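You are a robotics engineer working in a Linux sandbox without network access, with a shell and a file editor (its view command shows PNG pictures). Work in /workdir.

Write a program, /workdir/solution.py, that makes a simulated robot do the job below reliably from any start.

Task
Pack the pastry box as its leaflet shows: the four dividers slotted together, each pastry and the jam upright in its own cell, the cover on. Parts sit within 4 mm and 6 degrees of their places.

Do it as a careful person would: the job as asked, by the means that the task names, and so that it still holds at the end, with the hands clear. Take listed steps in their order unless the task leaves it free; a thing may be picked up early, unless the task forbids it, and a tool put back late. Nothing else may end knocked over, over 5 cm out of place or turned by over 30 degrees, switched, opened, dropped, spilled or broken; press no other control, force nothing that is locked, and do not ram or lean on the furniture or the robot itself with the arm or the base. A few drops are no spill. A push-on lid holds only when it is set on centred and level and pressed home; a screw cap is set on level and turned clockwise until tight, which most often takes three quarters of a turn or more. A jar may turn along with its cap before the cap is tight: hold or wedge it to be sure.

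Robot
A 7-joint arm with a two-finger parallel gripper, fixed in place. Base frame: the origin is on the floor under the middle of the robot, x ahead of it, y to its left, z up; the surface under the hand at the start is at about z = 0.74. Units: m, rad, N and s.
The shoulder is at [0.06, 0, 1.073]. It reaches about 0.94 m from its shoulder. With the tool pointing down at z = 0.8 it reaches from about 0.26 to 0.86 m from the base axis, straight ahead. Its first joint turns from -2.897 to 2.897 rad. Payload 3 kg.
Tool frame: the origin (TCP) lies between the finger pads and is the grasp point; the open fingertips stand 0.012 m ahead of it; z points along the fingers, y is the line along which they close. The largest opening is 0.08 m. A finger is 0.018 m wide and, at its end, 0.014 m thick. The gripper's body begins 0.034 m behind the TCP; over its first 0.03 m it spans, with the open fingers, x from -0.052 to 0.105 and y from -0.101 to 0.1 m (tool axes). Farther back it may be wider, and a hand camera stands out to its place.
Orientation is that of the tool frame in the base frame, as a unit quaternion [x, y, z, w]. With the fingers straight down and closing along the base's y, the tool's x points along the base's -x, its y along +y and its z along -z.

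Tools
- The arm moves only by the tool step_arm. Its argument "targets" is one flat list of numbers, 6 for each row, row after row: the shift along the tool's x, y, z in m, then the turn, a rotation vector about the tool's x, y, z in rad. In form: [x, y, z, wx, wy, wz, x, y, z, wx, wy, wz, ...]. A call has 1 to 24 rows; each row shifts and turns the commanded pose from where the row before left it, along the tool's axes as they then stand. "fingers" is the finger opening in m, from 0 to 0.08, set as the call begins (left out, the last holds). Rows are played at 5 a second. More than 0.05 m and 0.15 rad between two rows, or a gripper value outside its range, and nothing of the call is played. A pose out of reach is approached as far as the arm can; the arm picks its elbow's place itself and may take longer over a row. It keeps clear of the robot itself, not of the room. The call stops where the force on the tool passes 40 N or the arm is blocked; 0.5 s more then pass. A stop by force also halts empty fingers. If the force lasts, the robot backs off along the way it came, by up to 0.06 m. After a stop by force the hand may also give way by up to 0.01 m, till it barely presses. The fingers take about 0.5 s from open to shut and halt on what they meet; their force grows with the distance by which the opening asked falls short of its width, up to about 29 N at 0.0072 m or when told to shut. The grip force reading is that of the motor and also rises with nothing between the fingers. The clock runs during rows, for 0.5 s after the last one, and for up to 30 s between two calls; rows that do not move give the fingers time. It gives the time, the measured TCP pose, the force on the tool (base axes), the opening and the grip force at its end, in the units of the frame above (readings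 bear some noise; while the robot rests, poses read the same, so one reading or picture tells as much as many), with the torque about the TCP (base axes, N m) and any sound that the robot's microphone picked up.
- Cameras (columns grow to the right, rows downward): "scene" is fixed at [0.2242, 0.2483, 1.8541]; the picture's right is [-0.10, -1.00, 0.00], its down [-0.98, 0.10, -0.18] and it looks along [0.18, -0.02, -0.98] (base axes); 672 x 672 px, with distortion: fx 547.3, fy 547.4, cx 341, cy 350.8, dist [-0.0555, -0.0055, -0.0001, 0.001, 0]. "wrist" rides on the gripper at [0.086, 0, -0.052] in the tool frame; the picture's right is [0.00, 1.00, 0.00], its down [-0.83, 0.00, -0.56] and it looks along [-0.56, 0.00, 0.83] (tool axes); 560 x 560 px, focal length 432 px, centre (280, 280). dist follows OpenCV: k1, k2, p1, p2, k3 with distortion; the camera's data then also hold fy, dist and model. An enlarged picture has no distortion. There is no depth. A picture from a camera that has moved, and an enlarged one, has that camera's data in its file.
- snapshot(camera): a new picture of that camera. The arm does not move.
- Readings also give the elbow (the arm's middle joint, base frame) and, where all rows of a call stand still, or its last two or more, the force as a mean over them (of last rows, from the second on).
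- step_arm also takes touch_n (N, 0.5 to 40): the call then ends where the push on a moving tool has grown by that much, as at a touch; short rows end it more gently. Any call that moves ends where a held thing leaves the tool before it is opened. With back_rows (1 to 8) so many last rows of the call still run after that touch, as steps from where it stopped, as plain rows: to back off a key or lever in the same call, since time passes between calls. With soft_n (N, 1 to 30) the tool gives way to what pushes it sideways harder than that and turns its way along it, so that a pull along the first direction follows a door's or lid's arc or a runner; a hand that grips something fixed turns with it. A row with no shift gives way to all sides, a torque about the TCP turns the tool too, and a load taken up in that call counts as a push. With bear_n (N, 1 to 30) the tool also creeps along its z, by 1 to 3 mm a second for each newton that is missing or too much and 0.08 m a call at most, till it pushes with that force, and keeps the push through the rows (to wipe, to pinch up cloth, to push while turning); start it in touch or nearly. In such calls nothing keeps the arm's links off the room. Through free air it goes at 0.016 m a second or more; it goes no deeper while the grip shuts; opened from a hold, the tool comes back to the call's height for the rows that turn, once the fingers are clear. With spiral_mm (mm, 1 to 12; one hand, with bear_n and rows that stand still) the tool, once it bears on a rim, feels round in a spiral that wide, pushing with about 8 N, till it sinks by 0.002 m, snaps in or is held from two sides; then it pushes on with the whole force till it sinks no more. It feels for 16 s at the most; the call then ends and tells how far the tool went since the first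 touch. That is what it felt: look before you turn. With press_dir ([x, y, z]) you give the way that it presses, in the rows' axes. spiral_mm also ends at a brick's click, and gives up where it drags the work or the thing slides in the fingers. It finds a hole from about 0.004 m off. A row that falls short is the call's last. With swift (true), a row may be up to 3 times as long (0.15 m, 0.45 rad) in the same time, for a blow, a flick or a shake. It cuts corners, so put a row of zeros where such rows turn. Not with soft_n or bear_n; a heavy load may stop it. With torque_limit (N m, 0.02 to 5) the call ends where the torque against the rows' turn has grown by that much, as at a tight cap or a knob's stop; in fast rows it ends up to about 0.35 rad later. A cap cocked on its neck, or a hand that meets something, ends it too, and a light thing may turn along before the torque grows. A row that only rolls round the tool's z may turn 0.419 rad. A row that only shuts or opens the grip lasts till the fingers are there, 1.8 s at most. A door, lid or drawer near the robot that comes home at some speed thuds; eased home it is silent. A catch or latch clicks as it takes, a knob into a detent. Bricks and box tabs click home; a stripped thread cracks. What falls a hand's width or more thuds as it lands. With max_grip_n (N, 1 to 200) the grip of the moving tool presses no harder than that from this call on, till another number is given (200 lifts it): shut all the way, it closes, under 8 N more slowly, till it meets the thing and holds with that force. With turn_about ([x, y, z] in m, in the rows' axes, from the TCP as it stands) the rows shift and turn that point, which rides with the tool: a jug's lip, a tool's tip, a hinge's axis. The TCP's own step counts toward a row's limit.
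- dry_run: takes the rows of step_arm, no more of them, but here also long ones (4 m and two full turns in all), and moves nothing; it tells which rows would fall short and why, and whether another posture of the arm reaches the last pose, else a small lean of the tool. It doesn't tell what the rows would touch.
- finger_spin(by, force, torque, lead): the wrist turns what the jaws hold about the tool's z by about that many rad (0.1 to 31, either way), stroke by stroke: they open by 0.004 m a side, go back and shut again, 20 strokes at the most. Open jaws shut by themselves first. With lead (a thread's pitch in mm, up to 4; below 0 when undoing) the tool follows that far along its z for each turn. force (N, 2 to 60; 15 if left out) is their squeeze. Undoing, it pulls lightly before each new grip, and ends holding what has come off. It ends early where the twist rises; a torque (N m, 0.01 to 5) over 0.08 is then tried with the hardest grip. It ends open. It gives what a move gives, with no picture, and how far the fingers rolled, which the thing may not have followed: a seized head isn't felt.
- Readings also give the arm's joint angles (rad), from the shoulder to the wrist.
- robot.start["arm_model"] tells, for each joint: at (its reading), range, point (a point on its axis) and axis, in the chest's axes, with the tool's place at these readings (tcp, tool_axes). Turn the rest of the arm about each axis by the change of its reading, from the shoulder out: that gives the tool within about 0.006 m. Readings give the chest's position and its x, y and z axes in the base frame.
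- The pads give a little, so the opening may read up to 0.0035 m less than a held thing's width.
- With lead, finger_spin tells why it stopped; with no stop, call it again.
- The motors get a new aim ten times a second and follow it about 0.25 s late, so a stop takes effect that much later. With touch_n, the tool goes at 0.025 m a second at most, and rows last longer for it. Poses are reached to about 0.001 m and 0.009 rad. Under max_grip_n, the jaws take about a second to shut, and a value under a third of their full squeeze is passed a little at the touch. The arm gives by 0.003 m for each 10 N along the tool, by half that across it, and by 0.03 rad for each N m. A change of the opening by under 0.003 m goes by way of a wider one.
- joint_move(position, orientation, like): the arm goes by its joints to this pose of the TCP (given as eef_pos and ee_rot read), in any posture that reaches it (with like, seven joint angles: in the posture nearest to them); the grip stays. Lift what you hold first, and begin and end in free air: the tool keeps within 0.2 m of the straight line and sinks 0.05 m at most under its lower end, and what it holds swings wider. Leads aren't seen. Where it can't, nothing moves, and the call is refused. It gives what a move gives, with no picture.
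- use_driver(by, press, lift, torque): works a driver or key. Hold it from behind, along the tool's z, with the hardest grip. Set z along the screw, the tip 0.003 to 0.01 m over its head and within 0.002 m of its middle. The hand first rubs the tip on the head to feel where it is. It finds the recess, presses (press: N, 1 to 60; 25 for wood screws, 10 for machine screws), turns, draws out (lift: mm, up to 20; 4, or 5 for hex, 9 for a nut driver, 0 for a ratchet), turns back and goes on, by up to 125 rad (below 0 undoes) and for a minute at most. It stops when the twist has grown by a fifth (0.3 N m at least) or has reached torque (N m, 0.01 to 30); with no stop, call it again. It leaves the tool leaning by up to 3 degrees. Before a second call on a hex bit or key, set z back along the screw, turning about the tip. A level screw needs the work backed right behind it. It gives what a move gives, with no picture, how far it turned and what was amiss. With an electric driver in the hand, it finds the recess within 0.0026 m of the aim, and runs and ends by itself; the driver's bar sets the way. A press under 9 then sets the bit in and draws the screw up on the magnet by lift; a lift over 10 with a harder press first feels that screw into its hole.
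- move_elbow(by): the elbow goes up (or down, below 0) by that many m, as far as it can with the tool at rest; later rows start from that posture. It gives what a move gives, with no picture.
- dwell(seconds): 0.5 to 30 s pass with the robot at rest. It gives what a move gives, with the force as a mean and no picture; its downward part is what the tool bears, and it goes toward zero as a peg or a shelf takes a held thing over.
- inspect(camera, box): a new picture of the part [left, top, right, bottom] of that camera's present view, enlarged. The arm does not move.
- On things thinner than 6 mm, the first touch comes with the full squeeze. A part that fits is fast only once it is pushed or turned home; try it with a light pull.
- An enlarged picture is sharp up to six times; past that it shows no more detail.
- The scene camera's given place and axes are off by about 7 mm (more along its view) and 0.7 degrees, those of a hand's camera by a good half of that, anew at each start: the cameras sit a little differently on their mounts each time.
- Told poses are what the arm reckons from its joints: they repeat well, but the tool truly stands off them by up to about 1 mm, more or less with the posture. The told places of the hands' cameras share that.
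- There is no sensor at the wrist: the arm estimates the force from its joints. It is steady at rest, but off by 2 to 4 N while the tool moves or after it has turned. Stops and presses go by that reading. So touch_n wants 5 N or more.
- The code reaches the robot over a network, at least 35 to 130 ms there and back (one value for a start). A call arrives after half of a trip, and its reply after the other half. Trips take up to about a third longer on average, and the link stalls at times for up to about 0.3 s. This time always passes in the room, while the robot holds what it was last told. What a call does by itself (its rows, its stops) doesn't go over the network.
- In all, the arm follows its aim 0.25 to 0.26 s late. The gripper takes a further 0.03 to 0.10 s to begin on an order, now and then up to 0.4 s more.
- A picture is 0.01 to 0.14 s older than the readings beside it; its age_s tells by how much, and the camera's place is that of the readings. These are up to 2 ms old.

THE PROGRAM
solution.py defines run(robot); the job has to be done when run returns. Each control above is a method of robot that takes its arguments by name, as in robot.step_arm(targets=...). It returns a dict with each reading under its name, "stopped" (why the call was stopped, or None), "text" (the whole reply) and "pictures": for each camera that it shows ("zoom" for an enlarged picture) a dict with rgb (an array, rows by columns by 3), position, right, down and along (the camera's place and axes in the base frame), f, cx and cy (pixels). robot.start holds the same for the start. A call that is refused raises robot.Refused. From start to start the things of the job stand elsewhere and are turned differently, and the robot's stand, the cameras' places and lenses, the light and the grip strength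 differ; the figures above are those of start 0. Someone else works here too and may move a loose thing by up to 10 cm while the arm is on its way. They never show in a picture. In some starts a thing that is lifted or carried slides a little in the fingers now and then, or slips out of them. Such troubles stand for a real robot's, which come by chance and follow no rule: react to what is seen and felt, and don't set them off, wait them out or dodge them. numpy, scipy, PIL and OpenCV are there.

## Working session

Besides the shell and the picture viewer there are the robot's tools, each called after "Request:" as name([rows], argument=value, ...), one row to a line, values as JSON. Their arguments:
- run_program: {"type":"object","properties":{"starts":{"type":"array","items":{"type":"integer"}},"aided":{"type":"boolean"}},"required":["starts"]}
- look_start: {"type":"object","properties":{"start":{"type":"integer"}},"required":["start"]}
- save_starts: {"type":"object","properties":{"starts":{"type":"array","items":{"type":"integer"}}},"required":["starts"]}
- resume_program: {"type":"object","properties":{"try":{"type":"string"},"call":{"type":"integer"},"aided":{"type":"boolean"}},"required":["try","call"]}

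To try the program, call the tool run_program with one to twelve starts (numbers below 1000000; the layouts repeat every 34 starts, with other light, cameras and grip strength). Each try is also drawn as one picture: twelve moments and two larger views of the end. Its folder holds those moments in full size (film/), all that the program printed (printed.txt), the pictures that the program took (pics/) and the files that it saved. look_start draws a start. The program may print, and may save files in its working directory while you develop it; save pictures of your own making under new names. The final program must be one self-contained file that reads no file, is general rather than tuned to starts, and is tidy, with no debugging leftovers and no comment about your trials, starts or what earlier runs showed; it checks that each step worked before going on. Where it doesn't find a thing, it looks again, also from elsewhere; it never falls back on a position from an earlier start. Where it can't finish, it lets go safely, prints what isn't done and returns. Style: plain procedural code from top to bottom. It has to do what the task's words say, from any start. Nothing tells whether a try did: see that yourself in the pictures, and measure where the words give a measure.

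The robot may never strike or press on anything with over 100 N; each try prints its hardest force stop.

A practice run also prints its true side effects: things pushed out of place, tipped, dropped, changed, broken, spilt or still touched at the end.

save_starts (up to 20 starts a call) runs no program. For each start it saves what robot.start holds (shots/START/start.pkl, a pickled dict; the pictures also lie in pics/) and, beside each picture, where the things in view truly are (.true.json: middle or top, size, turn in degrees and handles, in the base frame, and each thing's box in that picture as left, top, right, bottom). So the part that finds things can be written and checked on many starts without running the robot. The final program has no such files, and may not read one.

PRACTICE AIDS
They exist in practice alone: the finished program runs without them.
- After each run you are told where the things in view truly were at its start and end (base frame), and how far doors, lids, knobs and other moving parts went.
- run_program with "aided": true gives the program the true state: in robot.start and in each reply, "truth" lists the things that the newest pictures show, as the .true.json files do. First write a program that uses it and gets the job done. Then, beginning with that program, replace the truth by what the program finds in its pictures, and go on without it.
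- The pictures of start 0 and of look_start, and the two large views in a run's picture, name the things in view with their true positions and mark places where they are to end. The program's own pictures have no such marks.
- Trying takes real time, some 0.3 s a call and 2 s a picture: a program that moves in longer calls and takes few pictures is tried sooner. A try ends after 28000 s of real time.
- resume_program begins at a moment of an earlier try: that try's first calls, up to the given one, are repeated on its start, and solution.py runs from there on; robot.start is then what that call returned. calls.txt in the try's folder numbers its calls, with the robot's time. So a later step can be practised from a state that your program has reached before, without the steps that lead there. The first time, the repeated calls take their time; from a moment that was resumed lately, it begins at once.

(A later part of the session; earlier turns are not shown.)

Request:
run_program(starts=[23,142,32,35,54,10,2000,2001,2002,2003,2006,2011], aided=true)

```text
start 23: the program ran to its end; ended at 936 s after 478 calls; force stops 0; side effects: none; picture: runs/029_start23/film.png
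truly, at the start (base frame, m): pastry box middle [0.396, 0.359, 0.752], turned -146.0 degrees; long divider middle [0.271, 0.623, 0.742], turned -40.0 degrees; short divider middle [0.371, 0.654, 0.752], turned -45.0 degrees; long divider middle [0.315, 0.667, 0.752], turned -48.0 degrees; short divider middle [0.392, 0.675, 0.752], turned -45.0 degrees; mini chocolate roll middle [0.617, -0.021, 0.755], turned -22.0 degrees; mini cinnamon swirl middle [0.601, 0.226, 0.756], turned -54.0 degrees; mini croissant middle [0.449, 0.146, 0.756], turned 93.0 degrees; mini brioche middle [0.673, 0.421, 0.759], turned -2.0 degrees; mini jam pot middle [0.709, 0.121, 0.762], turned 156.0 degrees; mini brioche middle [0.742, 0.302, 0.759], turned -60.0 degrees; mini croissant middle [0.537, 0.166, 0.757], turned -51.0 degrees; mini cinnamon swirl middle [0.539, 0.449, 0.755], turned -139.0 degrees; mini chocolate roll middle [0.88, 0.258, 0.755], turned 174.0 degrees; box cover middle [0.171, 0.502, 0.779], turned -45.0 degrees
truly, at the end (base frame, m): pastry box middle [0.396, 0.359, 0.752], turned -146.0 degrees; box cover middle [0.397, 0.358, 0.782], turned -146.0 degrees; pastry pan middle [0.652, 0.175, 0.753], turned -45.0 degrees; leaflet middle [0.702, 0.595, 0.873], turned -45.0 degrees
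The box is packed.

start 142: the program ran to its end; ended at 748 s after 393 calls; force stops 0; side effects: none; picture: runs/029_start142/film.png
truly, at the start (base frame, m): pastry box middle [0.391, 0.476, 0.752], turned 29.0 degrees; long divider middle [0.262, 0.678, 0.752], turned -45.0 degrees; short divider middle [0.301, 0.725, 0.752], turned -45.0 degrees; long divider middle [0.279, 0.704, 0.752], turned -45.0 degrees; short divider middle [0.322, 0.746, 0.752], turned -45.0 degrees; mini chocolate roll middle [0.477, 0.243, 0.757], turned -38.0 degrees; mini cinnamon swirl middle [0.554, 0.305, 0.756], turned 53.0 degrees; mini croissant middle [0.64, 0.292, 0.757], turned -12.0 degrees; mini brioche middle [0.355, 0.252, 0.759], turned 159.0 degrees; mini jam pot middle [0.725, 0.189, 0.761], turned -47.0 degrees; mini brioche middle [0.548, 0.051, 0.759], turned -109.0 degrees; mini croissant middle [0.437, 0.161, 0.756], turned 73.0 degrees; mini cinnamon swirl middle [0.699, 0.393, 0.755], turned -84.0 degrees; mini chocolate roll middle [0.603, 0.176, 0.757], turned -36.0 degrees; box cover middle [0.121, 0.594, 0.779], turned -148.0 degrees; pastry pan middle [0.581, 0.246, 0.753], turned -45.0 degrees
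truly, at the end (base frame, m): pastry box middle [0.391, 0.476, 0.752], turned 29.0 degrees; box cover middle [0.391, 0.476, 0.782], turned 29.0 degrees; leaflet middle [0.575, 0.719, 0.873], turned -55.0 degrees; pastry pan middle [0.581, 0.246, 0.753], turned -45.0 degrees
The box is packed.

start 32: the program ran to its end; ended at 2368 s after 1069 calls; force stops 0; side effects: none; picture: runs/029_start32/film.png
truly, at the start (base frame, m): pastry box middle [0.537, 0.281, 0.752], turned 66.0 degrees; long divider middle [0.4, 0.541, 0.752], turned -45.0 degrees; short divider middle [0.442, 0.583, 0.752], turned -45.0 degrees; long divider middle [0.421, 0.562, 0.752], turned -45.0 degrees; short divider middle [0.463, 0.605, 0.752], turned -45.0 degrees; mini chocolate roll middle [0.907, 0.163, 0.755], turned -4.0 degrees; mini cinnamon swirl middle [0.603, 0.095, 0.756], turned -66.0 degrees; mini croissant middle [0.659, 0.163, 0.757], turned 174.0 degrees; mini brioche middle [0.624, -0.037, 0.759], turned 102.0 degrees; mini jam pot middle [0.791, -0.031, 0.761], turned 160.0 degrees; mini brioche middle [0.762, 0.07, 0.761], turned 14.0 degrees; mini croissant middle [0.86, 0.225, 0.756], turned -48.0 degrees; mini cinnamon swirl middle [0.72, -0.007, 0.756], turned -47.0 degrees; mini chocolate roll middle [0.66, 0.048, 0.757], turned -84.0 degrees; box cover middle [0.342, 0.409, 0.779], turned 46.0 degrees
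truly, at the end (base frame, m): pastry box middle [0.537, 0.281, 0.752], turned 66.0 degrees; long divider middle [0.561, 0.271, 0.753], turned -114.0 degrees; short divider middle [0.55, 0.31, 0.753], turned -24.0 degrees; long divider middle [0.513, 0.292, 0.753], turned -114.0 degrees; short divider middle [0.524, 0.253, 0.753], turned -24.0 degrees; mini chocolate roll middle [0.56, 0.202, 0.758], turned -113.0 degrees; mini cinnamon swirl middle [0.585, 0.259, 0.758], turned -90.0 degrees; mini croissant middle [0.609, 0.316, 0.759], turned 69.0 degrees; mini brioche middle [0.562, 0.339, 0.762], turned -27.0 degrees; mini jam pot middle [0.538, 0.282, 0.764], turned -178.0 degrees; mini brioche middle [0.512, 0.224, 0.762], turned 82.0 degrees; mini croissant middle [0.463, 0.246, 0.759], turned 69.0 degrees; mini cinnamon swirl middle [0.488, 0.303, 0.758], turned 4.0 degrees; mini chocolate roll middle [0.516, 0.36, 0.758], turned -115.0 degrees; box cover middle [0.405, 0.383, 0.794], turned 53.0 degrees; pastry pan middle [0.723, 0.105, 0.753], turned -45.0 degrees
Stopped: the cover did not get into its place
Not in place: cover

start 35: the program ran to its end; ended at 1554 s after 735 calls; force stops 0; side effects: none; picture: runs/029_start35/film.png
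truly, at the start (base frame, m): pastry box middle [0.435, 0.373, 0.752], turned -10.0 degrees; long divider middle [0.293, 0.576, 0.752], turned -45.0 degrees; short divider middle [0.336, 0.619, 0.752], turned -45.0 degrees; long divider middle [0.315, 0.598, 0.752], turned -45.0 degrees; short divider middle [0.357, 0.64, 0.752], turned -45.0 degrees; mini chocolate roll middle [0.284, 0.276, 0.755], turned 64.0 degrees; mini cinnamon swirl middle [0.827, 0.233, 0.755], turned -48.0 degrees; mini croissant middle [0.397, 0.14, 0.756], turned 51.0 degrees; mini brioche middle [0.709, 0.107, 0.761], turned -59.0 degrees; mini jam pot middle [0.663, 0.192, 0.762], turned 159.0 degrees; mini brioche middle [0.527, -0.016, 0.759], turned 131.0 degrees; mini croissant middle [0.559, 0.193, 0.757], turned -1.0 degrees; mini cinnamon swirl middle [0.675, -0.004, 0.755], turned -175.0 degrees; mini chocolate roll middle [0.578, -0.052, 0.755], turned -124.0 degrees; box cover middle [0.16, 0.505, 0.78], turned 85.0 degrees; pastry pan middle [0.617, 0.14, 0.753], turned -45.0 degrees
truly, at the end (base frame, m): pastry box middle [0.436, 0.373, 0.752], turned -10.0 degrees; box cover middle [0.436, 0.373, 0.782], turned -10.0 degrees; leaflet middle [0.644, 0.581, 0.873], turned -40.0 degrees; pastry pan middle [0.617, 0.14, 0.753], turned -45.0 degrees
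The box is packed.

start 54: the program ran to its end; ended at 1422 s after 676 calls; force stops 0; side effects: none; picture: runs/029_start54/film.png
truly, at the start (base frame, m): pastry box middle [0.266, 0.462, 0.752], turned -152.0 degrees; long divider middle [0.169, 0.701, 0.752], turned -45.0 degrees; short divider middle [0.194, 0.76, 0.752], turned -45.0 degrees; long divider middle [0.173, 0.739, 0.752], turned -45.0 degrees; short divider middle [0.216, 0.781, 0.752], turned -45.0 degrees; mini chocolate roll middle [0.438, 0.216, 0.757], turned -69.0 degrees; mini cinnamon swirl middle [0.46, 0.086, 0.755], turned -83.0 degrees; mini croissant middle [0.436, 0.541, 0.756], turned 63.0 degrees; mini brioche middle [0.288, 0.233, 0.759], turned -80.0 degrees; mini jam pot middle [0.379, 0.14, 0.761], turned -3.0 degrees; mini brioche middle [0.65, 0.356, 0.759], turned 26.0 degrees; mini croissant middle [0.552, 0.129, 0.756], turned 77.0 degrees; mini cinnamon swirl middle [0.678, 0.442, 0.755], turned 156.0 degrees; mini chocolate roll middle [0.517, 0.342, 0.757], turned -143.0 degrees; box cover middle [0.048, 0.639, 0.779], turned 137.0 degrees
truly, at the end (base frame, m): pastry box middle [0.267, 0.463, 0.752], turned -152.0 degrees; box cover middle [0.268, 0.463, 0.782], turned -152.0 degrees; pastry pan middle [0.475, 0.281, 0.753], turned -45.0 degrees; leaflet middle [0.45, 0.756, 0.873], turned -47.0 degrees
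The box is packed.

start 10: the program ran to its end; ended at 1206 s after 580 calls; force stops 0; side effects: none; picture: runs/029_start10/film.png
truly, at the start (base frame, m): pastry box middle [0.322, 0.485, 0.752], turned 58.0 degrees; long divider middle [0.152, 0.718, 0.752], turned -45.0 degrees; short divider middle [0.194, 0.76, 0.752], turned -45.0 degrees; long divider middle [0.318, 0.725, 0.75], turned -43.0 degrees; short divider middle [0.216, 0.781, 0.752], turned -45.0 degrees; mini chocolate roll middle [0.535, 0.143, 0.755], turned 52.0 degrees; mini cinnamon swirl middle [0.449, 0.306, 0.756], turned -103.0 degrees; mini croissant middle [0.593, 0.28, 0.757], turned 86.0 degrees; mini brioche middle [0.165, 0.418, 0.759], turned 125.0 degrees; mini jam pot middle [0.209, 0.322, 0.761], turned -79.0 degrees; mini brioche middle [0.374, 0.146, 0.759], turned -11.0 degrees; mini croissant middle [0.39, 0.252, 0.757], turned 161.0 degrees; mini cinnamon swirl middle [0.724, 0.397, 0.755], turned 75.0 degrees; mini chocolate roll middle [0.677, 0.457, 0.755], turned 170.0 degrees; box cover middle [0.062, 0.576, 0.779], turned -165.0 degrees
truly, at the end (base frame, m): pastry box middle [0.322, 0.486, 0.752], turned 58.0 degrees; box cover middle [0.323, 0.487, 0.782], turned 58.0 degrees; leaflet middle [0.486, 0.734, 0.873], turned -46.0 degrees; pastry pan middle [0.475, 0.281, 0.753], turned -45.0 degrees
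The box is packed.

start 2000: the program ran to its end; ended at 893 s after 446 calls; force stops 0; side effects: none; picture: runs/029_start2000/film.png
truly, at the start (base frame, m): pastry box middle [0.474, 0.424, 0.752], turned -40.0 degrees; long divider middle [0.299, 0.679, 0.75], turned -46.0 degrees; short divider middle [0.371, 0.725, 0.752], turned -45.0 degrees; long divider middle [0.35, 0.704, 0.752], turned -45.0 degrees; short divider middle [0.392, 0.746, 0.752], turned -45.0 degrees; mini chocolate roll middle [0.386, 0.282, 0.755], turned -115.0 degrees; mini cinnamon swirl middle [0.714, 0.208, 0.756], turned -101.0 degrees; mini croissant middle [0.784, 0.155, 0.756], turned 178.0 degrees; mini brioche middle [0.7, 0.059, 0.759], turned 107.0 degrees; mini jam pot middle [0.63, 0.196, 0.762], turned 18.0 degrees; mini brioche middle [0.801, 0.33, 0.759], turned -164.0 degrees; mini croissant middle [0.706, 0.3, 0.757], turned -51.0 degrees; mini cinnamon swirl middle [0.46, 0.217, 0.755], turned 94.0 degrees; mini chocolate roll middle [0.561, 0.101, 0.755], turned 36.0 degrees; box cover middle [0.188, 0.601, 0.779], turned -124.0 degrees
truly, at the end (base frame, m): pastry box middle [0.475, 0.423, 0.752], turned -40.0 degrees; box cover middle [0.476, 0.423, 0.782], turned -41.0 degrees; leaflet middle [0.695, 0.637, 0.873], turned -48.0 degrees; pastry pan middle [0.652, 0.246, 0.753], turned -45.0 degrees
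The box is packed.

start 2001: the program ran to its end; ended at 1364 s after 669 calls; force stops 0; side effects: none; picture: runs/029_start2001/film.png
truly, at the start (base frame, m): pastry box middle [0.36, 0.37, 0.752], turned 84.0 degrees; long divider middle [0.229, 0.607, 0.75], turned -46.0 degrees; short divider middle [0.301, 0.654, 0.752], turned -45.0 degrees; long divider middle [0.279, 0.633, 0.752], turned -45.0 degrees; short divider middle [0.322, 0.675, 0.752], turned -45.0 degrees; mini chocolate roll middle [0.519, 0.204, 0.757], turned 0.0 degrees; mini cinnamon swirl middle [0.823, 0.253, 0.755], turned -110.0 degrees; mini croissant middle [0.577, 0.286, 0.757], turned 147.0 degrees; mini brioche middle [0.433, 0.078, 0.759], turned 133.0 degrees; mini jam pot middle [0.556, -0.04, 0.761], turned -113.0 degrees; mini brioche middle [0.602, 0.189, 0.761], turned 152.0 degrees; mini croissant middle [0.514, 0.108, 0.757], turned -52.0 degrees; mini cinnamon swirl middle [0.506, 0.006, 0.755], turned 35.0 degrees; mini chocolate roll middle [0.686, 0.178, 0.757], turned -37.0 degrees; box cover middle [0.143, 0.518, 0.779], turned -41.0 degrees; pastry pan middle [0.581, 0.175, 0.753], turned -45.0 degrees
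truly, at the end (base frame, m): box cover middle [0.359, 0.373, 0.782], turned 83.0 degrees; pastry pan middle [0.581, 0.175, 0.753], turned -45.0 degrees; leaflet middle [0.678, 0.513, 0.873], turned -46.0 degrees
Not in place: chocolate roll

start 2002: the program ran to its end; ended at 1119 s after 550 calls; force stops 0; side effects: none; picture: runs/029_start2002/film.png
truly, at the start (base frame, m): pastry box middle [0.52, 0.358, 0.752], turned -141.0 degrees; long divider middle [0.354, 0.549, 0.75], turned -49.0 degrees; short divider middle [0.442, 0.583, 0.752], turned -45.0 degrees; long divider middle [0.421, 0.562, 0.752], turned -45.0 degrees; short divider middle [0.463, 0.605, 0.752], turned -45.0 degrees; mini chocolate roll middle [0.502, 0.149, 0.755], turned -155.0 degrees; mini cinnamon swirl middle [0.631, -0.048, 0.755], turned -48.0 degrees; mini croissant middle [0.697, 0.008, 0.757], turned 137.0 degrees; mini brioche middle [0.428, 0.193, 0.759], turned 102.0 degrees; mini jam pot middle [0.909, 0.174, 0.761], turned 43.0 degrees; mini brioche middle [0.794, -0.028, 0.759], turned 63.0 degrees; mini croissant middle [0.745, 0.169, 0.757], turned 69.0 degrees; mini cinnamon swirl middle [0.676, 0.294, 0.755], turned -173.0 degrees; mini chocolate roll middle [0.694, 0.112, 0.757], turned -107.0 degrees; box cover middle [0.263, 0.445, 0.779], turned -133.0 degrees; feed shelf middle [0.136, 0.602, 0.75], turned 45.0 degrees
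truly, at the end (base frame, m): pastry box middle [0.521, 0.363, 0.752], turned -142.0 degrees; box cover middle [0.521, 0.363, 0.782], turned -142.0 degrees; leaflet middle [0.775, 0.448, 0.873], turned -49.0 degrees; pastry pan middle [0.723, 0.105, 0.753], turned -45.0 degrees
Not in place: chocolate roll

start 2003: the program ran to its end; ended at 979 s after 487 calls; force stops 0; side effects: none; picture: runs/029_start2003/film.png
truly, at the start (base frame, m): pastry box middle [0.401, 0.336, 0.752], turned 126.0 degrees; long divider middle [0.258, 0.612, 0.752], turned -45.0 degrees; short divider middle [0.301, 0.654, 0.752], turned -45.0 degrees; long divider middle [0.279, 0.633, 0.752], turned -45.0 degrees; short divider middle [0.322, 0.675, 0.752], turned -45.0 degrees; mini chocolate roll middle [0.486, 0.049, 0.755], turned -43.0 degrees; mini cinnamon swirl middle [0.403, 0.545, 0.755], turned 21.0 degrees; mini croissant middle [0.568, 0.156, 0.757], turned -143.0 degrees; mini brioche middle [0.564, -0.018, 0.759], turned -166.0 degrees; mini jam pot middle [0.596, 0.235, 0.762], turned -70.0 degrees; mini brioche middle [0.548, 0.431, 0.759], turned -85.0 degrees; mini croissant middle [0.338, 0.185, 0.756], turned 21.0 degrees; mini cinnamon swirl middle [0.748, 0.283, 0.755], turned -151.0 degrees; mini chocolate roll middle [0.69, 0.209, 0.757], turned 67.0 degrees; box cover middle [0.161, 0.491, 0.779], turned -98.0 degrees; pastry pan middle [0.623, 0.188, 0.753], turned -48.0 degrees
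truly, at the end (base frame, m): pastry box middle [0.402, 0.336, 0.752], turned 126.0 degrees; box cover middle [0.402, 0.337, 0.782], turned 126.0 degrees; pastry pan middle [0.623, 0.188, 0.753], turned -48.0 degrees; leaflet middle [0.652, 0.58, 0.873], turned -39.0 degrees
The box is packed.

start 2006: the program ran to its end; ended at 840 s after 424 calls; force stops 0; side effects: none; picture: runs/029_start2006/film.png
truly, at the start (base frame, m): pastry box middle [0.475, 0.412, 0.752], turned -45.0 degrees; long divider middle [0.289, 0.581, 0.752], turned -45.0 degrees; short divider middle [0.336, 0.619, 0.752], turned -45.0 degrees; long divider middle [0.315, 0.598, 0.752], turned -45.0 degrees; short divider middle [0.357, 0.64, 0.752], turned -45.0 degrees; mini chocolate roll middle [0.48, 0.045, 0.755], turned 37.0 degrees; mini cinnamon swirl middle [0.385, 0.275, 0.755], turned 16.0 degrees; mini croissant middle [0.34, 0.211, 0.756], turned -3.0 degrees; mini brioche middle [0.834, 0.157, 0.759], turned 75.0 degrees; mini jam pot middle [0.677, -0.013, 0.761], turned -83.0 degrees; mini brioche middle [0.595, 0.1, 0.761], turned 8.0 degrees; mini croissant middle [0.594, 0.218, 0.757], turned -6.0 degrees; mini cinnamon swirl middle [0.54, -0.026, 0.755], turned -25.0 degrees; mini chocolate roll middle [0.776, 0.207, 0.755], turned -155.0 degrees; box cover middle [0.15, 0.5, 0.779], turned 154.0 degrees; pastry pan middle [0.617, 0.14, 0.753], turned -45.0 degrees
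truly, at the end (base frame, m): pastry box middle [0.475, 0.412, 0.752], turned -45.0 degrees; box cover middle [0.474, 0.412, 0.782], turned -45.0 degrees; leaflet middle [0.627, 0.608, 0.873], turned -54.0 degrees; pastry pan middle [0.617, 0.14, 0.753], turned -45.0 degrees
The box is packed.

start 2011: the program ran to its end; ended at 782 s after 401 calls; force stops 0; side effects: none; picture: runs/029_start2011/film.png
truly, at the start (base frame, m): pastry box middle [0.297, 0.45, 0.752], turned 71.0 degrees; long divider middle [0.223, 0.718, 0.752], turned -45.0 degrees; short divider middle [0.265, 0.76, 0.752], turned -45.0 degrees; long divider middle [0.244, 0.739, 0.752], turned -45.0 degrees; short divider middle [0.286, 0.781, 0.752], turned -45.0 degrees; mini chocolate roll middle [0.659, 0.18, 0.755], turned -139.0 degrees; mini cinnamon swirl middle [0.554, 0.27, 0.756], turned 158.0 degrees; mini croissant middle [0.388, 0.606, 0.756], turned -17.0 degrees; mini brioche middle [0.345, 0.255, 0.759], turned -136.0 degrees; mini jam pot middle [0.501, 0.231, 0.762], turned -51.0 degrees; mini brioche middle [0.763, 0.352, 0.759], turned 178.0 degrees; mini croissant middle [0.466, 0.129, 0.756], turned 76.0 degrees; mini cinnamon swirl middle [0.71, 0.406, 0.755], turned 174.0 degrees; mini chocolate roll middle [0.478, 0.543, 0.755], turned -19.0 degrees; box cover middle [0.088, 0.636, 0.779], turned -27.0 degrees; feed shelf middle [-0.041, 0.779, 0.75], turned 45.0 degrees
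truly, at the end (base frame, m): box cover middle [0.297, 0.451, 0.782], turned 71.0 degrees; pastry pan middle [0.546, 0.281, 0.753], turned -45.0 degrees; leaflet middle [0.58, 0.703, 0.873], turned -41.0 degrees
The box is packed.
```

```bash
cd /workdir; N=40 W=150 python dev/sum.py 029_start32 029_start2001 029_start2002 | grep -v WAYOUT
```

```text
== 029_start2001 fills 26 4 END real 1619s Not in place: chocolate roll
   17 found box@[353 370 740] m0.75 s0.97 err[-7 0 0] -0deg
   17 found cover@[137 514 740] m0.72 s0.99 err[-6 -4 0] -180deg
   35 found swirl@[506 6 741] m0.89 s1.00 err[-317 -247 1]
   58 STOP stopped in row 5: the held thing left the tool; the commanded pose is [0.2783 0.6329 0.8162] [1.2 -1.0 -0.9] 0.0
   58 lose long @[278 633 805] m0.77 s0.87 err[5 6 56] 0deg tilt90
   76 found long @[272 627 750] m0.60 s1.00 err[-1 -0 1] 0deg tilt90 TUMBLED90
   102 grasp short@[300 655 753] m0.90 s0.83 err[-1 1 1] 0deg u0 tip-5 across90 lean0 spin1.1 r0.70 cost0.0 gap14 PARK[0.402 0.553] t0
   128 grasp short@[321 676 753] m0.88 s0.86 err[-1 1 1] 0deg u0 tip-5 across90 lean0 spin1.2 r0.72 cost0.0 gap14 PARK[0.527 0.408] t0
   152 grasp long @[272 627 750] m0.91 s0.89 err[-1 -0 1] 0deg tilt90 u-0 tip-5 across90 lean0 spin1.1 r0.66 cost0.0 gap31 TUMBLED90 PARK[0.335 0.689] t90
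   173 TRUE long divider now [0.335, 0.688, 0.763] -45.0 1 nearest old 12 mm
   174 TRUE long divider now [0.335, 0.688, 0.758] -45.0 0 nearest old 5 mm
   179 = stand_up True gap 2.5 long @[334 688 806] m0.90 s0.89 err[-1 1 -4] 0deg tilt3 (30s)
   181 TRUE long divider now [0.389, 0.39, 0.765] -92.0 8 nearest old 45 mm
   182 lose long @[386 368 806] m0.90 s0.89 err[-3 -22 41] -4deg tilt8
   182 SABOTAGE drop long divider u0.97
   295 = grasp False gap 52.8 (9s)
   298 lose crois@[576 286 742] m0.09 s0.99 err[-1 0 1] -1deg
   316 found crois@[553 242 742] m0.68 s1.00 err[-24 -44 1] 7deg
   320 grasp crois@[514 108 742] m0.78 s0.93 err[0 0 1] 1deg u0 tip5 across15 lean0 spin0.7 r0.47 cost3.4 gap71 PARK[0.578 0.114] t0
   336 = check_laid crois@[580 119 742] m0.69 s1.00 err[66 11 1] -1deg aside
   395 STOP stopped in row 5: the held thing left the tool; the commanded pose is [0.6859 0.1788 0.8182] [-0.4 -1.2 0.7] 0.0219
   396 lose choco@[686 179 795] m0.66 s0.87 err[11 -6 54] 6deg
   438 = check_laid choco@[316 440 744] m0.77 s1.00 err[0 0 1] -2deg misfit 0.84 off [1.6 -2.1 -0.0] -5.1
   449 nudge
   450 STOP stopped in row 4: the held thing left the tool; the commanded pose is [0.3140 0.4399 0.7844] [0.0 0.7 1.8] 0.0306
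   451 lose choco@[314 440 748] m0.86 s0.61 err[-2 -3 5] 3deg
   479 nudge
   480 STOP stopped in row 4: the held thing left the tool; the commanded pose is [0.3139 0.4402 0.7835] [-0.6 -1.6 8.3] 0.0365
   483 = check_laid choco@[315 443 748] m0.75 s0.97 err[1 0 5] -2deg misfit 1.39 off [3.9 -0.7 3.9] -3.4
   497 = grasp False gap 58.1 (12s)
   509 TRUE pastry box now [0.36, 0.374, 0.752] 83.0 0 nearest old 4 mm
   511 = grasp False gap 58.3 (11s)
   547 hold jam@[359 374 795] m0.71 s0.61 err[-1 -0 1] gap 38.6 CHANGED 0.8
   669 TRUTH ['cho 5.0mm 1deg t0']
== 029_start2002 fills 21 9 END real 1409s Not in place: chocolate roll
   19 found box@[525 362 740] m0.66 s1.00 err[5 4 0] 180deg
   19 found cover@[265 450 740] m0.74 s0.89 err[2 5 0] -180deg
   112 TRUE short divider now [0.54, 0.406, 0.774] -51.0 179 nearest old 32 mm
   113 lose short@[544 379 805] m0.68 s0.87 err[4 -27 31] -0deg tilt179
   113 SABOTAGE drop short divider u1.00
   291 hold jam@[518 360 794] m0.76 s0.55 err[0 0 0] tilt1 gap 38.4 CHANGED 1.3
   379 STOP stopped in row 1: the held thing left the tool; the commanded pose is [0.6972 0.0088 0.8226] [1.9 -0.2 1.1] 0.0198
   380 lose crois@[698 8 796] m0.75 s0.83 err[7 8 55] -18deg
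   402 grasp crois@[690 2 742] m0.75 s0.99 err[0 2 1] 0deg u0 tip16 across90 lean21 spin2.7 r0.63 cost2.6 gap53 PARK[0.706 0.076] t0
   433 hold crois@[435 361 794] m0.72 s0.83 err[-0 -0 1] -1deg tilt2 gap 36.3 CHANGED 1.1
   447 lose jam@[518 361 743] m0.83 s0.95 err[0 0 0]
   478 nudge
   482 = check_laid choco@[535 445 748] m0.78 s0.99 err[-1 2 5] -1deg misfit 1.42 off [-2.3 -2.8 4.4] -1.7
   493 = grasp False gap 53.9 (14s)
   505 TRUE pastry box now [0.52, 0.361, 0.752] -142.0 0 nearest old 3 mm
   507 = grasp False gap 58.0 (13s)
   517 TRUE mini brioche now [0.471, 0.325, 0.762] 140.0 0 nearest old 5 mm
   519 = grasp False gap 58.0 (12s)
   550 TRUTH ['cho 6.7mm 0deg t0']
== 029_start32 fills 30 8 END real 2444s Stopped: the cover did not get into its place Not in place: 
   21 found box@[540 276 740] m0.93 s1.00 err[3 -5 0] -0deg
   21 found cover@[347 407 740] m0.88 s0.96 err[5 -2 0] -1deg
   171 grasp crois@[860 224 740] m0.82 s0.98 err[0 -1 -0] 0deg u0 tip14 across90 lean18 spin2.0 r0.83 cost3.4 gap44 PARK[0.754 0.148] t0
   292 hold jam@[538 282 792] m0.80 s0.39 err[-1 -0 0] gap 38.4 CHANGED 3.4
   313 STOP stopped in row 8: the held thing left the tool; the commanded pose is [0.6280 0.1282 0.8541] [-0.1 3.8 0.1] 0.0
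   313 lose brioc@[628 128 815] m0.73 s0.72 err[116 -96 72]
   329 found brioc@[618 -17 765] m0.58 s1.00 err[1 -0 -1] tilt124 TUMBLED125
   333 grasp brioc@[617 -16 765] m0.61 s1.00 err[0 0 -1] tilt124 u-1 tip11 across41 lean24 spin0.8 r0.55 cost2.8 gap56 TUMBLED125 PARK[0.751 0.141] t31
   349 lose brioc@[751 140 750] m0.71 s0.79 err[6 12 5]
   389 grasp choco@[908 162 740] m0.93 s1.00 err[1 -1 0] -2deg u-1 tip12 across126 lean25 spin3.5 r0.86 cost3.3 gap65 PARK[0.754 0.148] t0
   398 STOP stopped in row 5: the held thing left the tool; the commanded pose is [0.9034 0.1618 0.8173] [0.1 -0.7 -0.7] 0.0276
   399 lose choco@[909 163 795] m0.86 s0.92 err[-1 -1 55] -4deg
   426 grasp choco@[911 163 740] m0.92 s0.99 err[1 -1 0] -1deg u-13 tip10 across103 lean25 spin3.2 r0.85 cost4.4 gap55 PARK[0.754 0.148] t0
   487 grasp crois@[659 162 741] m0.80 s0.99 err[0 -1 0] 1deg u0 tip14 across90 lean18 spin-0.3 r0.62 cost1.9 gap53 PARK[0.725 0.142] t0
   519 hold crois@[612 318 793] m0.71 s0.85 err[0 0 -1] -3deg tilt3 gap 35.7 CHANGED 2.3
   543 lose cover@[342 409 794] m0.86 s1.00 err[3 -2 54] 1deg
   567 STOP stopped in row 9: the held thing left the tool; the commanded pose is [0.4749 0.3367 0.8627] [-0.9 0.1 0.5] 0.0
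   567 lose cover@[475 337 796] m0.83 s1.00 err[70 -46 41] 6deg tilt10
   598 = find_missing ['cover'] (35s)
   605 = side_step False
   630 = find_missing ['cover'] (54s)
   639 = side_step False
   664 = find_missing ['cover'] (47s)
   671 = side_step False
   696 = find_missing ['cover'] (35s)
   703 = side_step False
   728 = find_missing ['cover'] (43s)
   737 = side_step False
   762 = find_missing ['cover'] (40s)
   769 = side_step False
   794 = find_missing ['cover'] (43s)
   801 = side_step False
   826 = find_missing ['cover'] (40s)
   833 lose short@[551 309 753] m0.46 s0.84 err[1 -1 -0] 0deg
   885 lose choco@[517 359 743] m0.10 s0.84 err[1 -1 0] -2deg
   998 = find_missing ['cover'] (440s)
   1028 = find_missing ['cover'] (48s)
   1035 = side_step False
   ... 3 more
```

View /workdir/runs/029_start32/film.png

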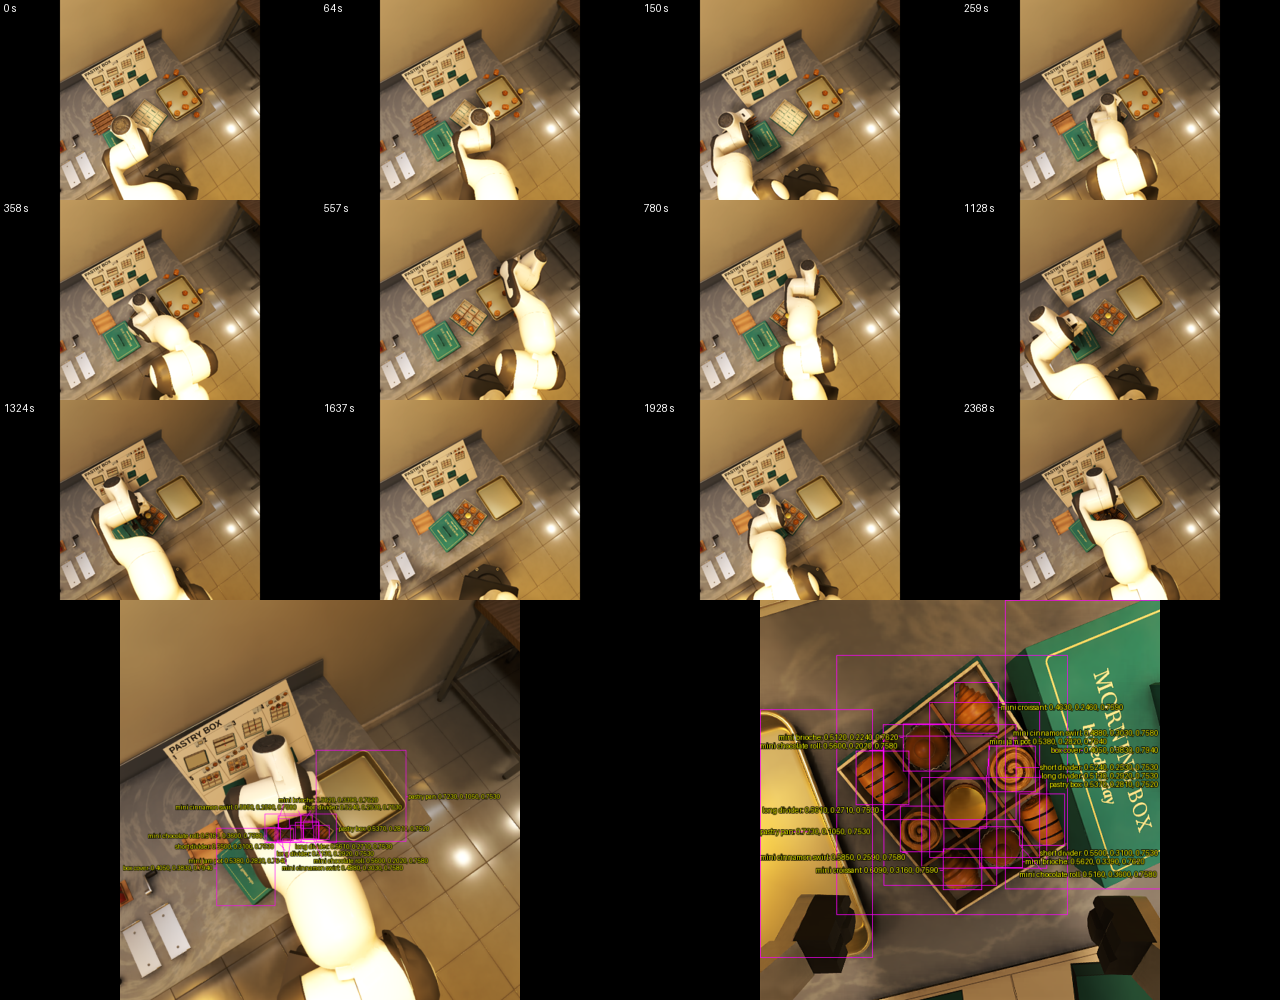

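```bash
cd /workdir && awk '$1>=530 && $1<=600' runs/029_start32/debug.txt | cut -c1-190; echo; awk '$1>=425 && $1<=525' runs/029_start2001/debug.txt | cut -c1-190
```

```text
531 1099   refit look_over_box True box@[537 281 740] m0.90 s0.59 err[0 -0 0] 0deg moved 0.5 0.0
531 1099   dividers 0.85/0.92 0.77/0.80 0.84/0.82 0.78/0.84
531 1099   refit check_contents True crois@[462 245 743] m0.80 s0.96 err[-1 -1 -0] -0deg moved 1.0 1.0
531 1099   refit check_contents True brioc@[512 224 743] m0.80 s1.00 err[0 -0 0] moved 0.2 0.0
531 1099   refit check_contents True jam@[538 281 743] m0.88 s0.96 err[0 -1 -0] moved 0.2 0.0
531 1099   refit check_contents True choco@[514 360 743] m0.87 s1.00 err[-1 0 0] -1deg moved 1.3 0.6
531 1099   refit check_contents True crois@[610 316 743] m0.81 s0.94 err[1 0 -0] -0deg moved 0.2 0.6
531 1099   refit check_contents True swirl@[585 259 743] m0.82 s0.99 err[0 -0 -0] moved 0.2 0.0
531 1099   refit check_contents True swirl@[488 303 743] m0.76 s1.00 err[0 -0 -0] moved 0.3 0.0
531 1099   refit check_contents True brioc@[563 338 743] m0.88 s1.00 err[1 -1 0] moved 0.2 0.0
531 1099   refit check_contents True choco@[560 201 743] m0.86 s1.00 err[-0 -1 0] -1deg moved 0.0 0.1
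531 1099 = look_over_box 0.18 0.12 0.26 0.23 0.47 0.14 0.24 0.26 0.32 0.05 0.25 0.23 0.49 (7s)
531 1099 fill 13 cover ---------- real 1420s
535 1109   grasp cover@[343 409 740] m0.92 s1.00 err[1 0 -0] -0deg u0 tip55 across90 lean0 spin-0.2 r0.50 cost0.0 gap21 
537 1112     refit approach True cover@[342 409 740] m0.77 s0.71 err[0 -0 -0] -0deg moved 0.5 0.1
537 1112     refit approach True cover@[343 409 740] m0.86 s1.00 err[1 0 -0] -0deg moved 0.4 0.0
542 1121   = grasp True gap 4.7 (7s)
543 1123   lose cover@[342 409 794] m0.86 s1.00 err[3 -2 54] 1deg
543 1123 find_missing cover lost ['cover']
549 1136   refit check_contents True crois@[463 245 743] m0.78 s0.94 err[-0 -1 -0] 0deg moved 1.0 0.7
549 1136   refit check_contents None brioc@[512 224 743] m0.66 s0.15 err[-0 -0 0] moved 0.0 0.0
549 1136   refit check_contents None jam@[538 281 743] m0.82 s0.12 err[-0 -1 -0] moved 0.0 0.0
549 1136   refit check_contents True choco@[514 360 743] m0.74 s1.00 err[-1 -0 0] -1deg moved 1.1 0.0
549 1136   refit check_contents None crois@[609 316 743] m0.00 s0.00 err[0 -0 -0] -0deg moved 0.0 0.0
549 1136   refit check_contents None swirl@[585 258 743] m0.00 s0.00 err[-0 -1 -0] moved 0.0 0.0
549 1136   refit check_contents True swirl@[488 303 743] m0.71 s0.88 err[0 -0 -0] moved 0.4 0.0
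549 1136   refit check_contents True brioc@[562 338 743] m0.82 s0.59 err[0 -1 0] moved 0.3 0.0
549 1136   refit check_contents None choco@[559 201 743] m0.00 s0.00 err[-1 -1 0] -1deg moved 0.0 0.0
549 1136   found cover@[340 411 740] m0.92 s1.00 err[1 -0 -0] -0deg 
549 1136 = find_missing [] (8s)
555 1149   refit look_over_box True box@[537 281 740] m0.92 s0.66 err[0 -0 0] 0deg moved 0.9 0.1
555 1149   dividers 0.85/0.93 0.79/0.80 0.83/0.83 0.78/0.84
555 1149   refit check_contents True crois@[463 245 743] m0.80 s0.96 err[-0 -1 -0] 0deg moved 0.8 0.4
555 1149   refit check_contents True brioc@[513 224 743] m0.83 s1.00 err[1 -0 0] moved 0.1 0.0
555 1149   refit check_contents True jam@[539 281 743] m0.86 s0.97 err[1 -1 -0] moved 0.1 0.0
555 1149   refit check_contents True choco@[515 360 743] m0.83 s1.00 err[-0 -0 0] -1deg moved 0.6 0.0
555 1149   refit check_contents True crois@[610 316 743] m0.83 s0.94 err[1 -0 -0] 1deg moved 0.3 0.5
555 1149   refit check_contents True swirl@[585 259 743] m0.83 s1.00 err[0 -0 -0] moved 0.2 0.0
555 1149   refit check_contents True swirl@[489 303 743] m0.75 s1.00 err[1 -0 -0] moved 0.3 0.0
555 1149   refit check_contents True brioc@[563 338 743] m0.90 s1.00 err[1 -1 0] moved 0.3 0.0
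555 1149   refit check_contents True choco@[560 201 743] m0.85 s1.00 err[0 -1 0] -1deg moved 0.0 0.1
555 1149 = look_over_box 0.18 0.12 0.26 0.23 0.51 0.05 0.24 0.26 0.35 0.05 0.25 0.23 0.58 (7s)
555 1149 fill 13 cover ---------- real 1449s
558 1154   grasp cover@[340 411 740] m0.91 s1.00 err[1 -0 -0] -0deg u0 tip55 across90 lean0 spin-0.2 r0.50 cost0.0 gap21 
560 1157     refit approach True cover@[340 410 740] m0.77 s0.72 err[1 -1 -0] -0deg moved 0.4 0.0
560 1157     refit approach True cover@[340 411 740] m0.83 s1.00 err[1 -0 -0] -0deg moved 0.3 0.0
565 1166   = grasp True gap 4.7 (7s)
567 1170   STOP stopped in row 9: the held thing left the tool; the commanded pose is  [0.4749 0.3367 0.8627] [-0.9 0.1 0.5] 0.0
567 1170   lose cover@[475 337 796] m0.83 s1.00 err[70 -46 41] 6deg tilt10
567 1170 find_missing cover lost ['cover']
573 1183   refit check_contents True crois@[463 245 743] m0.81 s0.95 err[-0 -1 -0] -0deg moved 0.2 0.3
573 1183   refit check_contents True brioc@[512 224 743] m0.84 s0.99 err[0 -0 0] moved 0.0 0.0
573 1183   refit check_contents True jam@[539 281 743] m0.78 s1.00 err[1 -1 -0] moved 0.4 0.0
573 1183   refit check_contents True choco@[516 359 743] m0.62 s1.00 err[0 -1 0] 0deg moved 1.9 0.4
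573 1183   refit check_contents True crois@[610 316 743] m0.83 s0.94 err[1 -0 -0] 1deg moved 0.3 0.2
573 1183   refit check_contents True swirl@[585 259 743] m0.79 s0.99 err[0 -0 -0] moved 0.2 0.0
573 1183   refit check_contents True swirl@[489 303 743] m0.80 s1.00 err[1 -0 -0] moved 0.9 0.0
573 1183   refit check_contents True brioc@[563 338 743] m0.89 s0.99 err[1 -1 0] moved 0.3 0.0
573 1183   refit check_contents True choco@[560 201 743] m0.81 s1.00 err[-0 -1 0] -1deg moved 0.0 0.4
578 1194   refit check_contents True crois@[463 245 743] m0.82 s0.97 err[0 -1 -0] -0deg moved 0.4 0.1
578 1194   refit check_contents True brioc@[513 224 743] m0.85 s1.00 err[1 -0 0] moved 0.1 0.0
578 1194   refit check_contents True jam@[539 281 743] m0.87 s0.96 err[1 -1 -0] moved 0.3 0.0
578 1194   refit check_contents True choco@[516 359 743] m0.69 s1.00 err[0 -1 0] -1deg moved 0.2 0.7
578 1194   refit check_contents True crois@[610 316 743] m0.83 s0.94 err[1 -0 -0] 1deg moved 0.1 0.1
578 1194   refit check_contents True swirl@[585 259 743] m0.80 s1.00 err[0 -0 -0] moved 0.1 0.0
578 1194   refit check_contents True swirl@[489 303 743] m0.73 s1.00 err[1 -0 -0] moved 0.6 0.0
578 1194   refit check_contents True brioc@[563 338 743] m0.89 s0.99 err[1 -1 0] moved 0.2 0.0
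578 1194   refit check_contents True choco@[560 201 743] m0.87 s1.00 err[0 -1 0] -2deg moved 0.0 0.6
598 1228 = find_missing ['cover'] (35s)

428  899     refit take_hold True choco@[674 185 742] m0.76 s0.89 err[-1 1 0] 0deg moved 0.6 1.1
428  899   = grasp True gap 37.2 (11s)
432  907   hold choco@[314 439 796] m0.76 s0.89 err[-1 0 1] -0deg gap 37.2 
432  907   refit check_box True box@[360 371 741] m0.68 s0.17 err[-0 1 1] -0deg moved 0.4 0.0
435  911   hold choco@[314 439 756] m0.76 s0.89 err[-0 0 0] -1deg gap 37.2 
435  911   = lower True drop 12.1 off [-0.1 -0.2 -0.1] F [-0.6 -0.3 0.0] 
438  914     refit stands True box@[360 371 741] m0.94 s0.25 err[-0 1 1] -0deg moved 0.5 0.0
438  914     refit stands True choco@[316 440 744] m0.77 s1.00 err[0 0 1] -2deg moved 2.8 4.9
438  914   = check_laid choco@[316 440 744] m0.77 s1.00 err[0 0 1] -2deg misfit 0.84 off [1.6 -2.1 -0.0] -5.1 
438  914 fill 6 chocolate roll ---------- real 1253s
441  922   grasp choco@[316 441 744] m0.77 s1.00 err[0 1 1] -2deg u0 tip23 across0 lean0 spin1.9 r0.51 cost3.5 gap58 
443  926     refit approach True choco@[314 441 744] m0.87 s0.95 err[-2 1 1] -1deg moved 1.9 1.2
443  926     refit approach True choco@[314 441 744] m0.87 s0.99 err[-2 1 1] -1deg moved 0.0 0.1
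443  926     refit approach True cover@[142 519 741] m0.67 s0.45 err[-1 1 1] -0deg moved 0.2 0.1
449  936     refit take_hold True choco@[314 441 744] m0.86 s0.61 err[-2 0 1] -1deg moved 0.1 2.0
449  936   = grasp True gap 43.7 (8s)
449  936   nudge 
450  938     STOP stopped in row 4: the held thing left the tool; the commanded pose is  [0.3140 0.4399 0.7844] [0.0 0.7 1.8] 0.0306
451  940     lose choco@[314 440 748] m0.86 s0.61 err[-2 -3 5] 3deg
452  941 find_missing chocolate roll lost ['chocolate roll']
458  954   refit check_contents True swirl@[307 376 744] m0.75 s1.00 err[-1 0 1] moved 0.9 0.0
458  954   refit check_contents True crois@[300 315 744] m0.84 s0.97 err[-1 0 1] 1deg moved 1.2 0.5
468  974   found choco@[316 443 744] m0.71 s1.00 err[1 -0 1] -2deg 
468  974 = find_missing [] (25s)
468  974 fill 6 chocolate roll ---------- real 1297s
471  987   grasp choco@[316 443 744] m0.71 s1.00 err[1 -0 1] -2deg u0 tip23 across0 lean0 spin1.9 r0.51 cost3.0 gap63 
473  991     refit approach True choco@[314 443 744] m0.79 s0.97 err[-1 -0 1] -2deg moved 1.7 0.1
473  991     refit approach True choco@[314 443 744] m0.82 s1.00 err[-1 0 1] -2deg moved 0.3 0.1
473  991     refit approach True cover@[142 518 741] m0.68 s0.45 err[-1 0 1] -0deg moved 0.2 0.1
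479 1001     refit take_hold True choco@[314 443 744] m0.82 s0.62 err[-1 0 1] -1deg moved 0.1 2.3
479 1001   = grasp True gap 44.3 (8s)
479 1001   nudge 
480 1002     STOP stopped in row 4: the held thing left the tool; the commanded pose is  [0.3139 0.4402 0.7835] [-0.6 -1.6 8.3] 0.0365
483 1006       refit stands True box@[360 371 741] m0.71 s0.25 err[-0 -0 1] -0deg moved 0.4 0.1
483 1006       refit stands True choco@[315 443 748] m0.75 s0.97 err[1 0 5] -2deg moved 2.6 2.2
483 1006     = check_laid choco@[315 443 748] m0.75 s0.97 err[1 0 5] -2deg misfit 1.39 off [3.9 -0.7 3.9] -3.4 
483 1006 fill 6 chocolate roll ---------- real 1318s
488 1015   grasp choco@[315 443 748] m0.75 s0.97 err[1 0 5] -2deg u0 tip23 across0 lean0 spin-1.2 r0.51 cost2.3 gap58 
491 1025     refit approach True choco@[313 443 748] m0.76 s1.00 err[-1 0 5] -2deg moved 2.3 0.2
491 1025     refit approach True choco@[313 443 748] m0.81 s1.00 err[-1 0 5] -2deg moved 0.6 0.1
491 1025     refit approach True cover@[143 518 741] m0.70 s0.46 err[-0 0 1] -0deg moved 0.3 0.2
497 1040   = grasp False gap 58.1 (12s)
497 1040 fill 6 chocolate roll ---------- real 1337s
503 1054   grasp choco@[314 445 748] m0.81 s1.00 err[-1 -2 5] -2deg u0 tip23 across0 lean0 spin1.9 r0.51 cost2.3 gap58 
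505 1059     refit approach True choco@[315 446 748] m0.73 s1.00 err[0 -0 5] -1deg moved 2.3 0.2
505 1059     refit approach True choco@[315 446 748] m0.82 s1.00 err[0 -0 5] -1deg moved 0.5 0.3
505 1059     refit approach True cover@[143 518 741] m0.67 s0.46 err[-0 0 1] -0deg moved 0.2 0.1
509 1070     TRUE pastry box now [0.36, 0.374, 0.752] 83.0 0 nearest old 4 mm
511 1074   = grasp False gap 58.3 (11s)
511 1074 fill 7 brioche ---------- real 1357s
514 1081   grasp brioc@[601 189 742] m0.86 s1.00 err[-1 0 0] u0 tip27 across0 lean0 spin1.2 r0.57 cost0.0 gap34 
516 1084     refit approach True brioc@[601 189 742] m0.74 s1.00 err[-1 -0 0] moved 0.7 0.0
516 1084     refit approach True brioc@[601 189 742] m0.80 s1.00 err[-1 0 0] moved 0.4 0.0
516 1084     refit approach True pan@[581 175 741] m0.79 s0.99 err[0 0 0] -0deg moved 0.2 0.0
522 1094     refit take_hold True brioc@[602 189 742] m0.72 s0.73 err[1 0 0] moved 0.2 0.0
522 1094   = grasp True gap 17.7 (8s)
525 1100   hold brioc@[352 309 794] m0.72 s0.73 err[0 -0 0] gap 17.7 
525 1100   refit check_box True box@[360 374 741] m0.93 s0.41 err[-0 -0 1] 0deg moved 1.8 0.3
```

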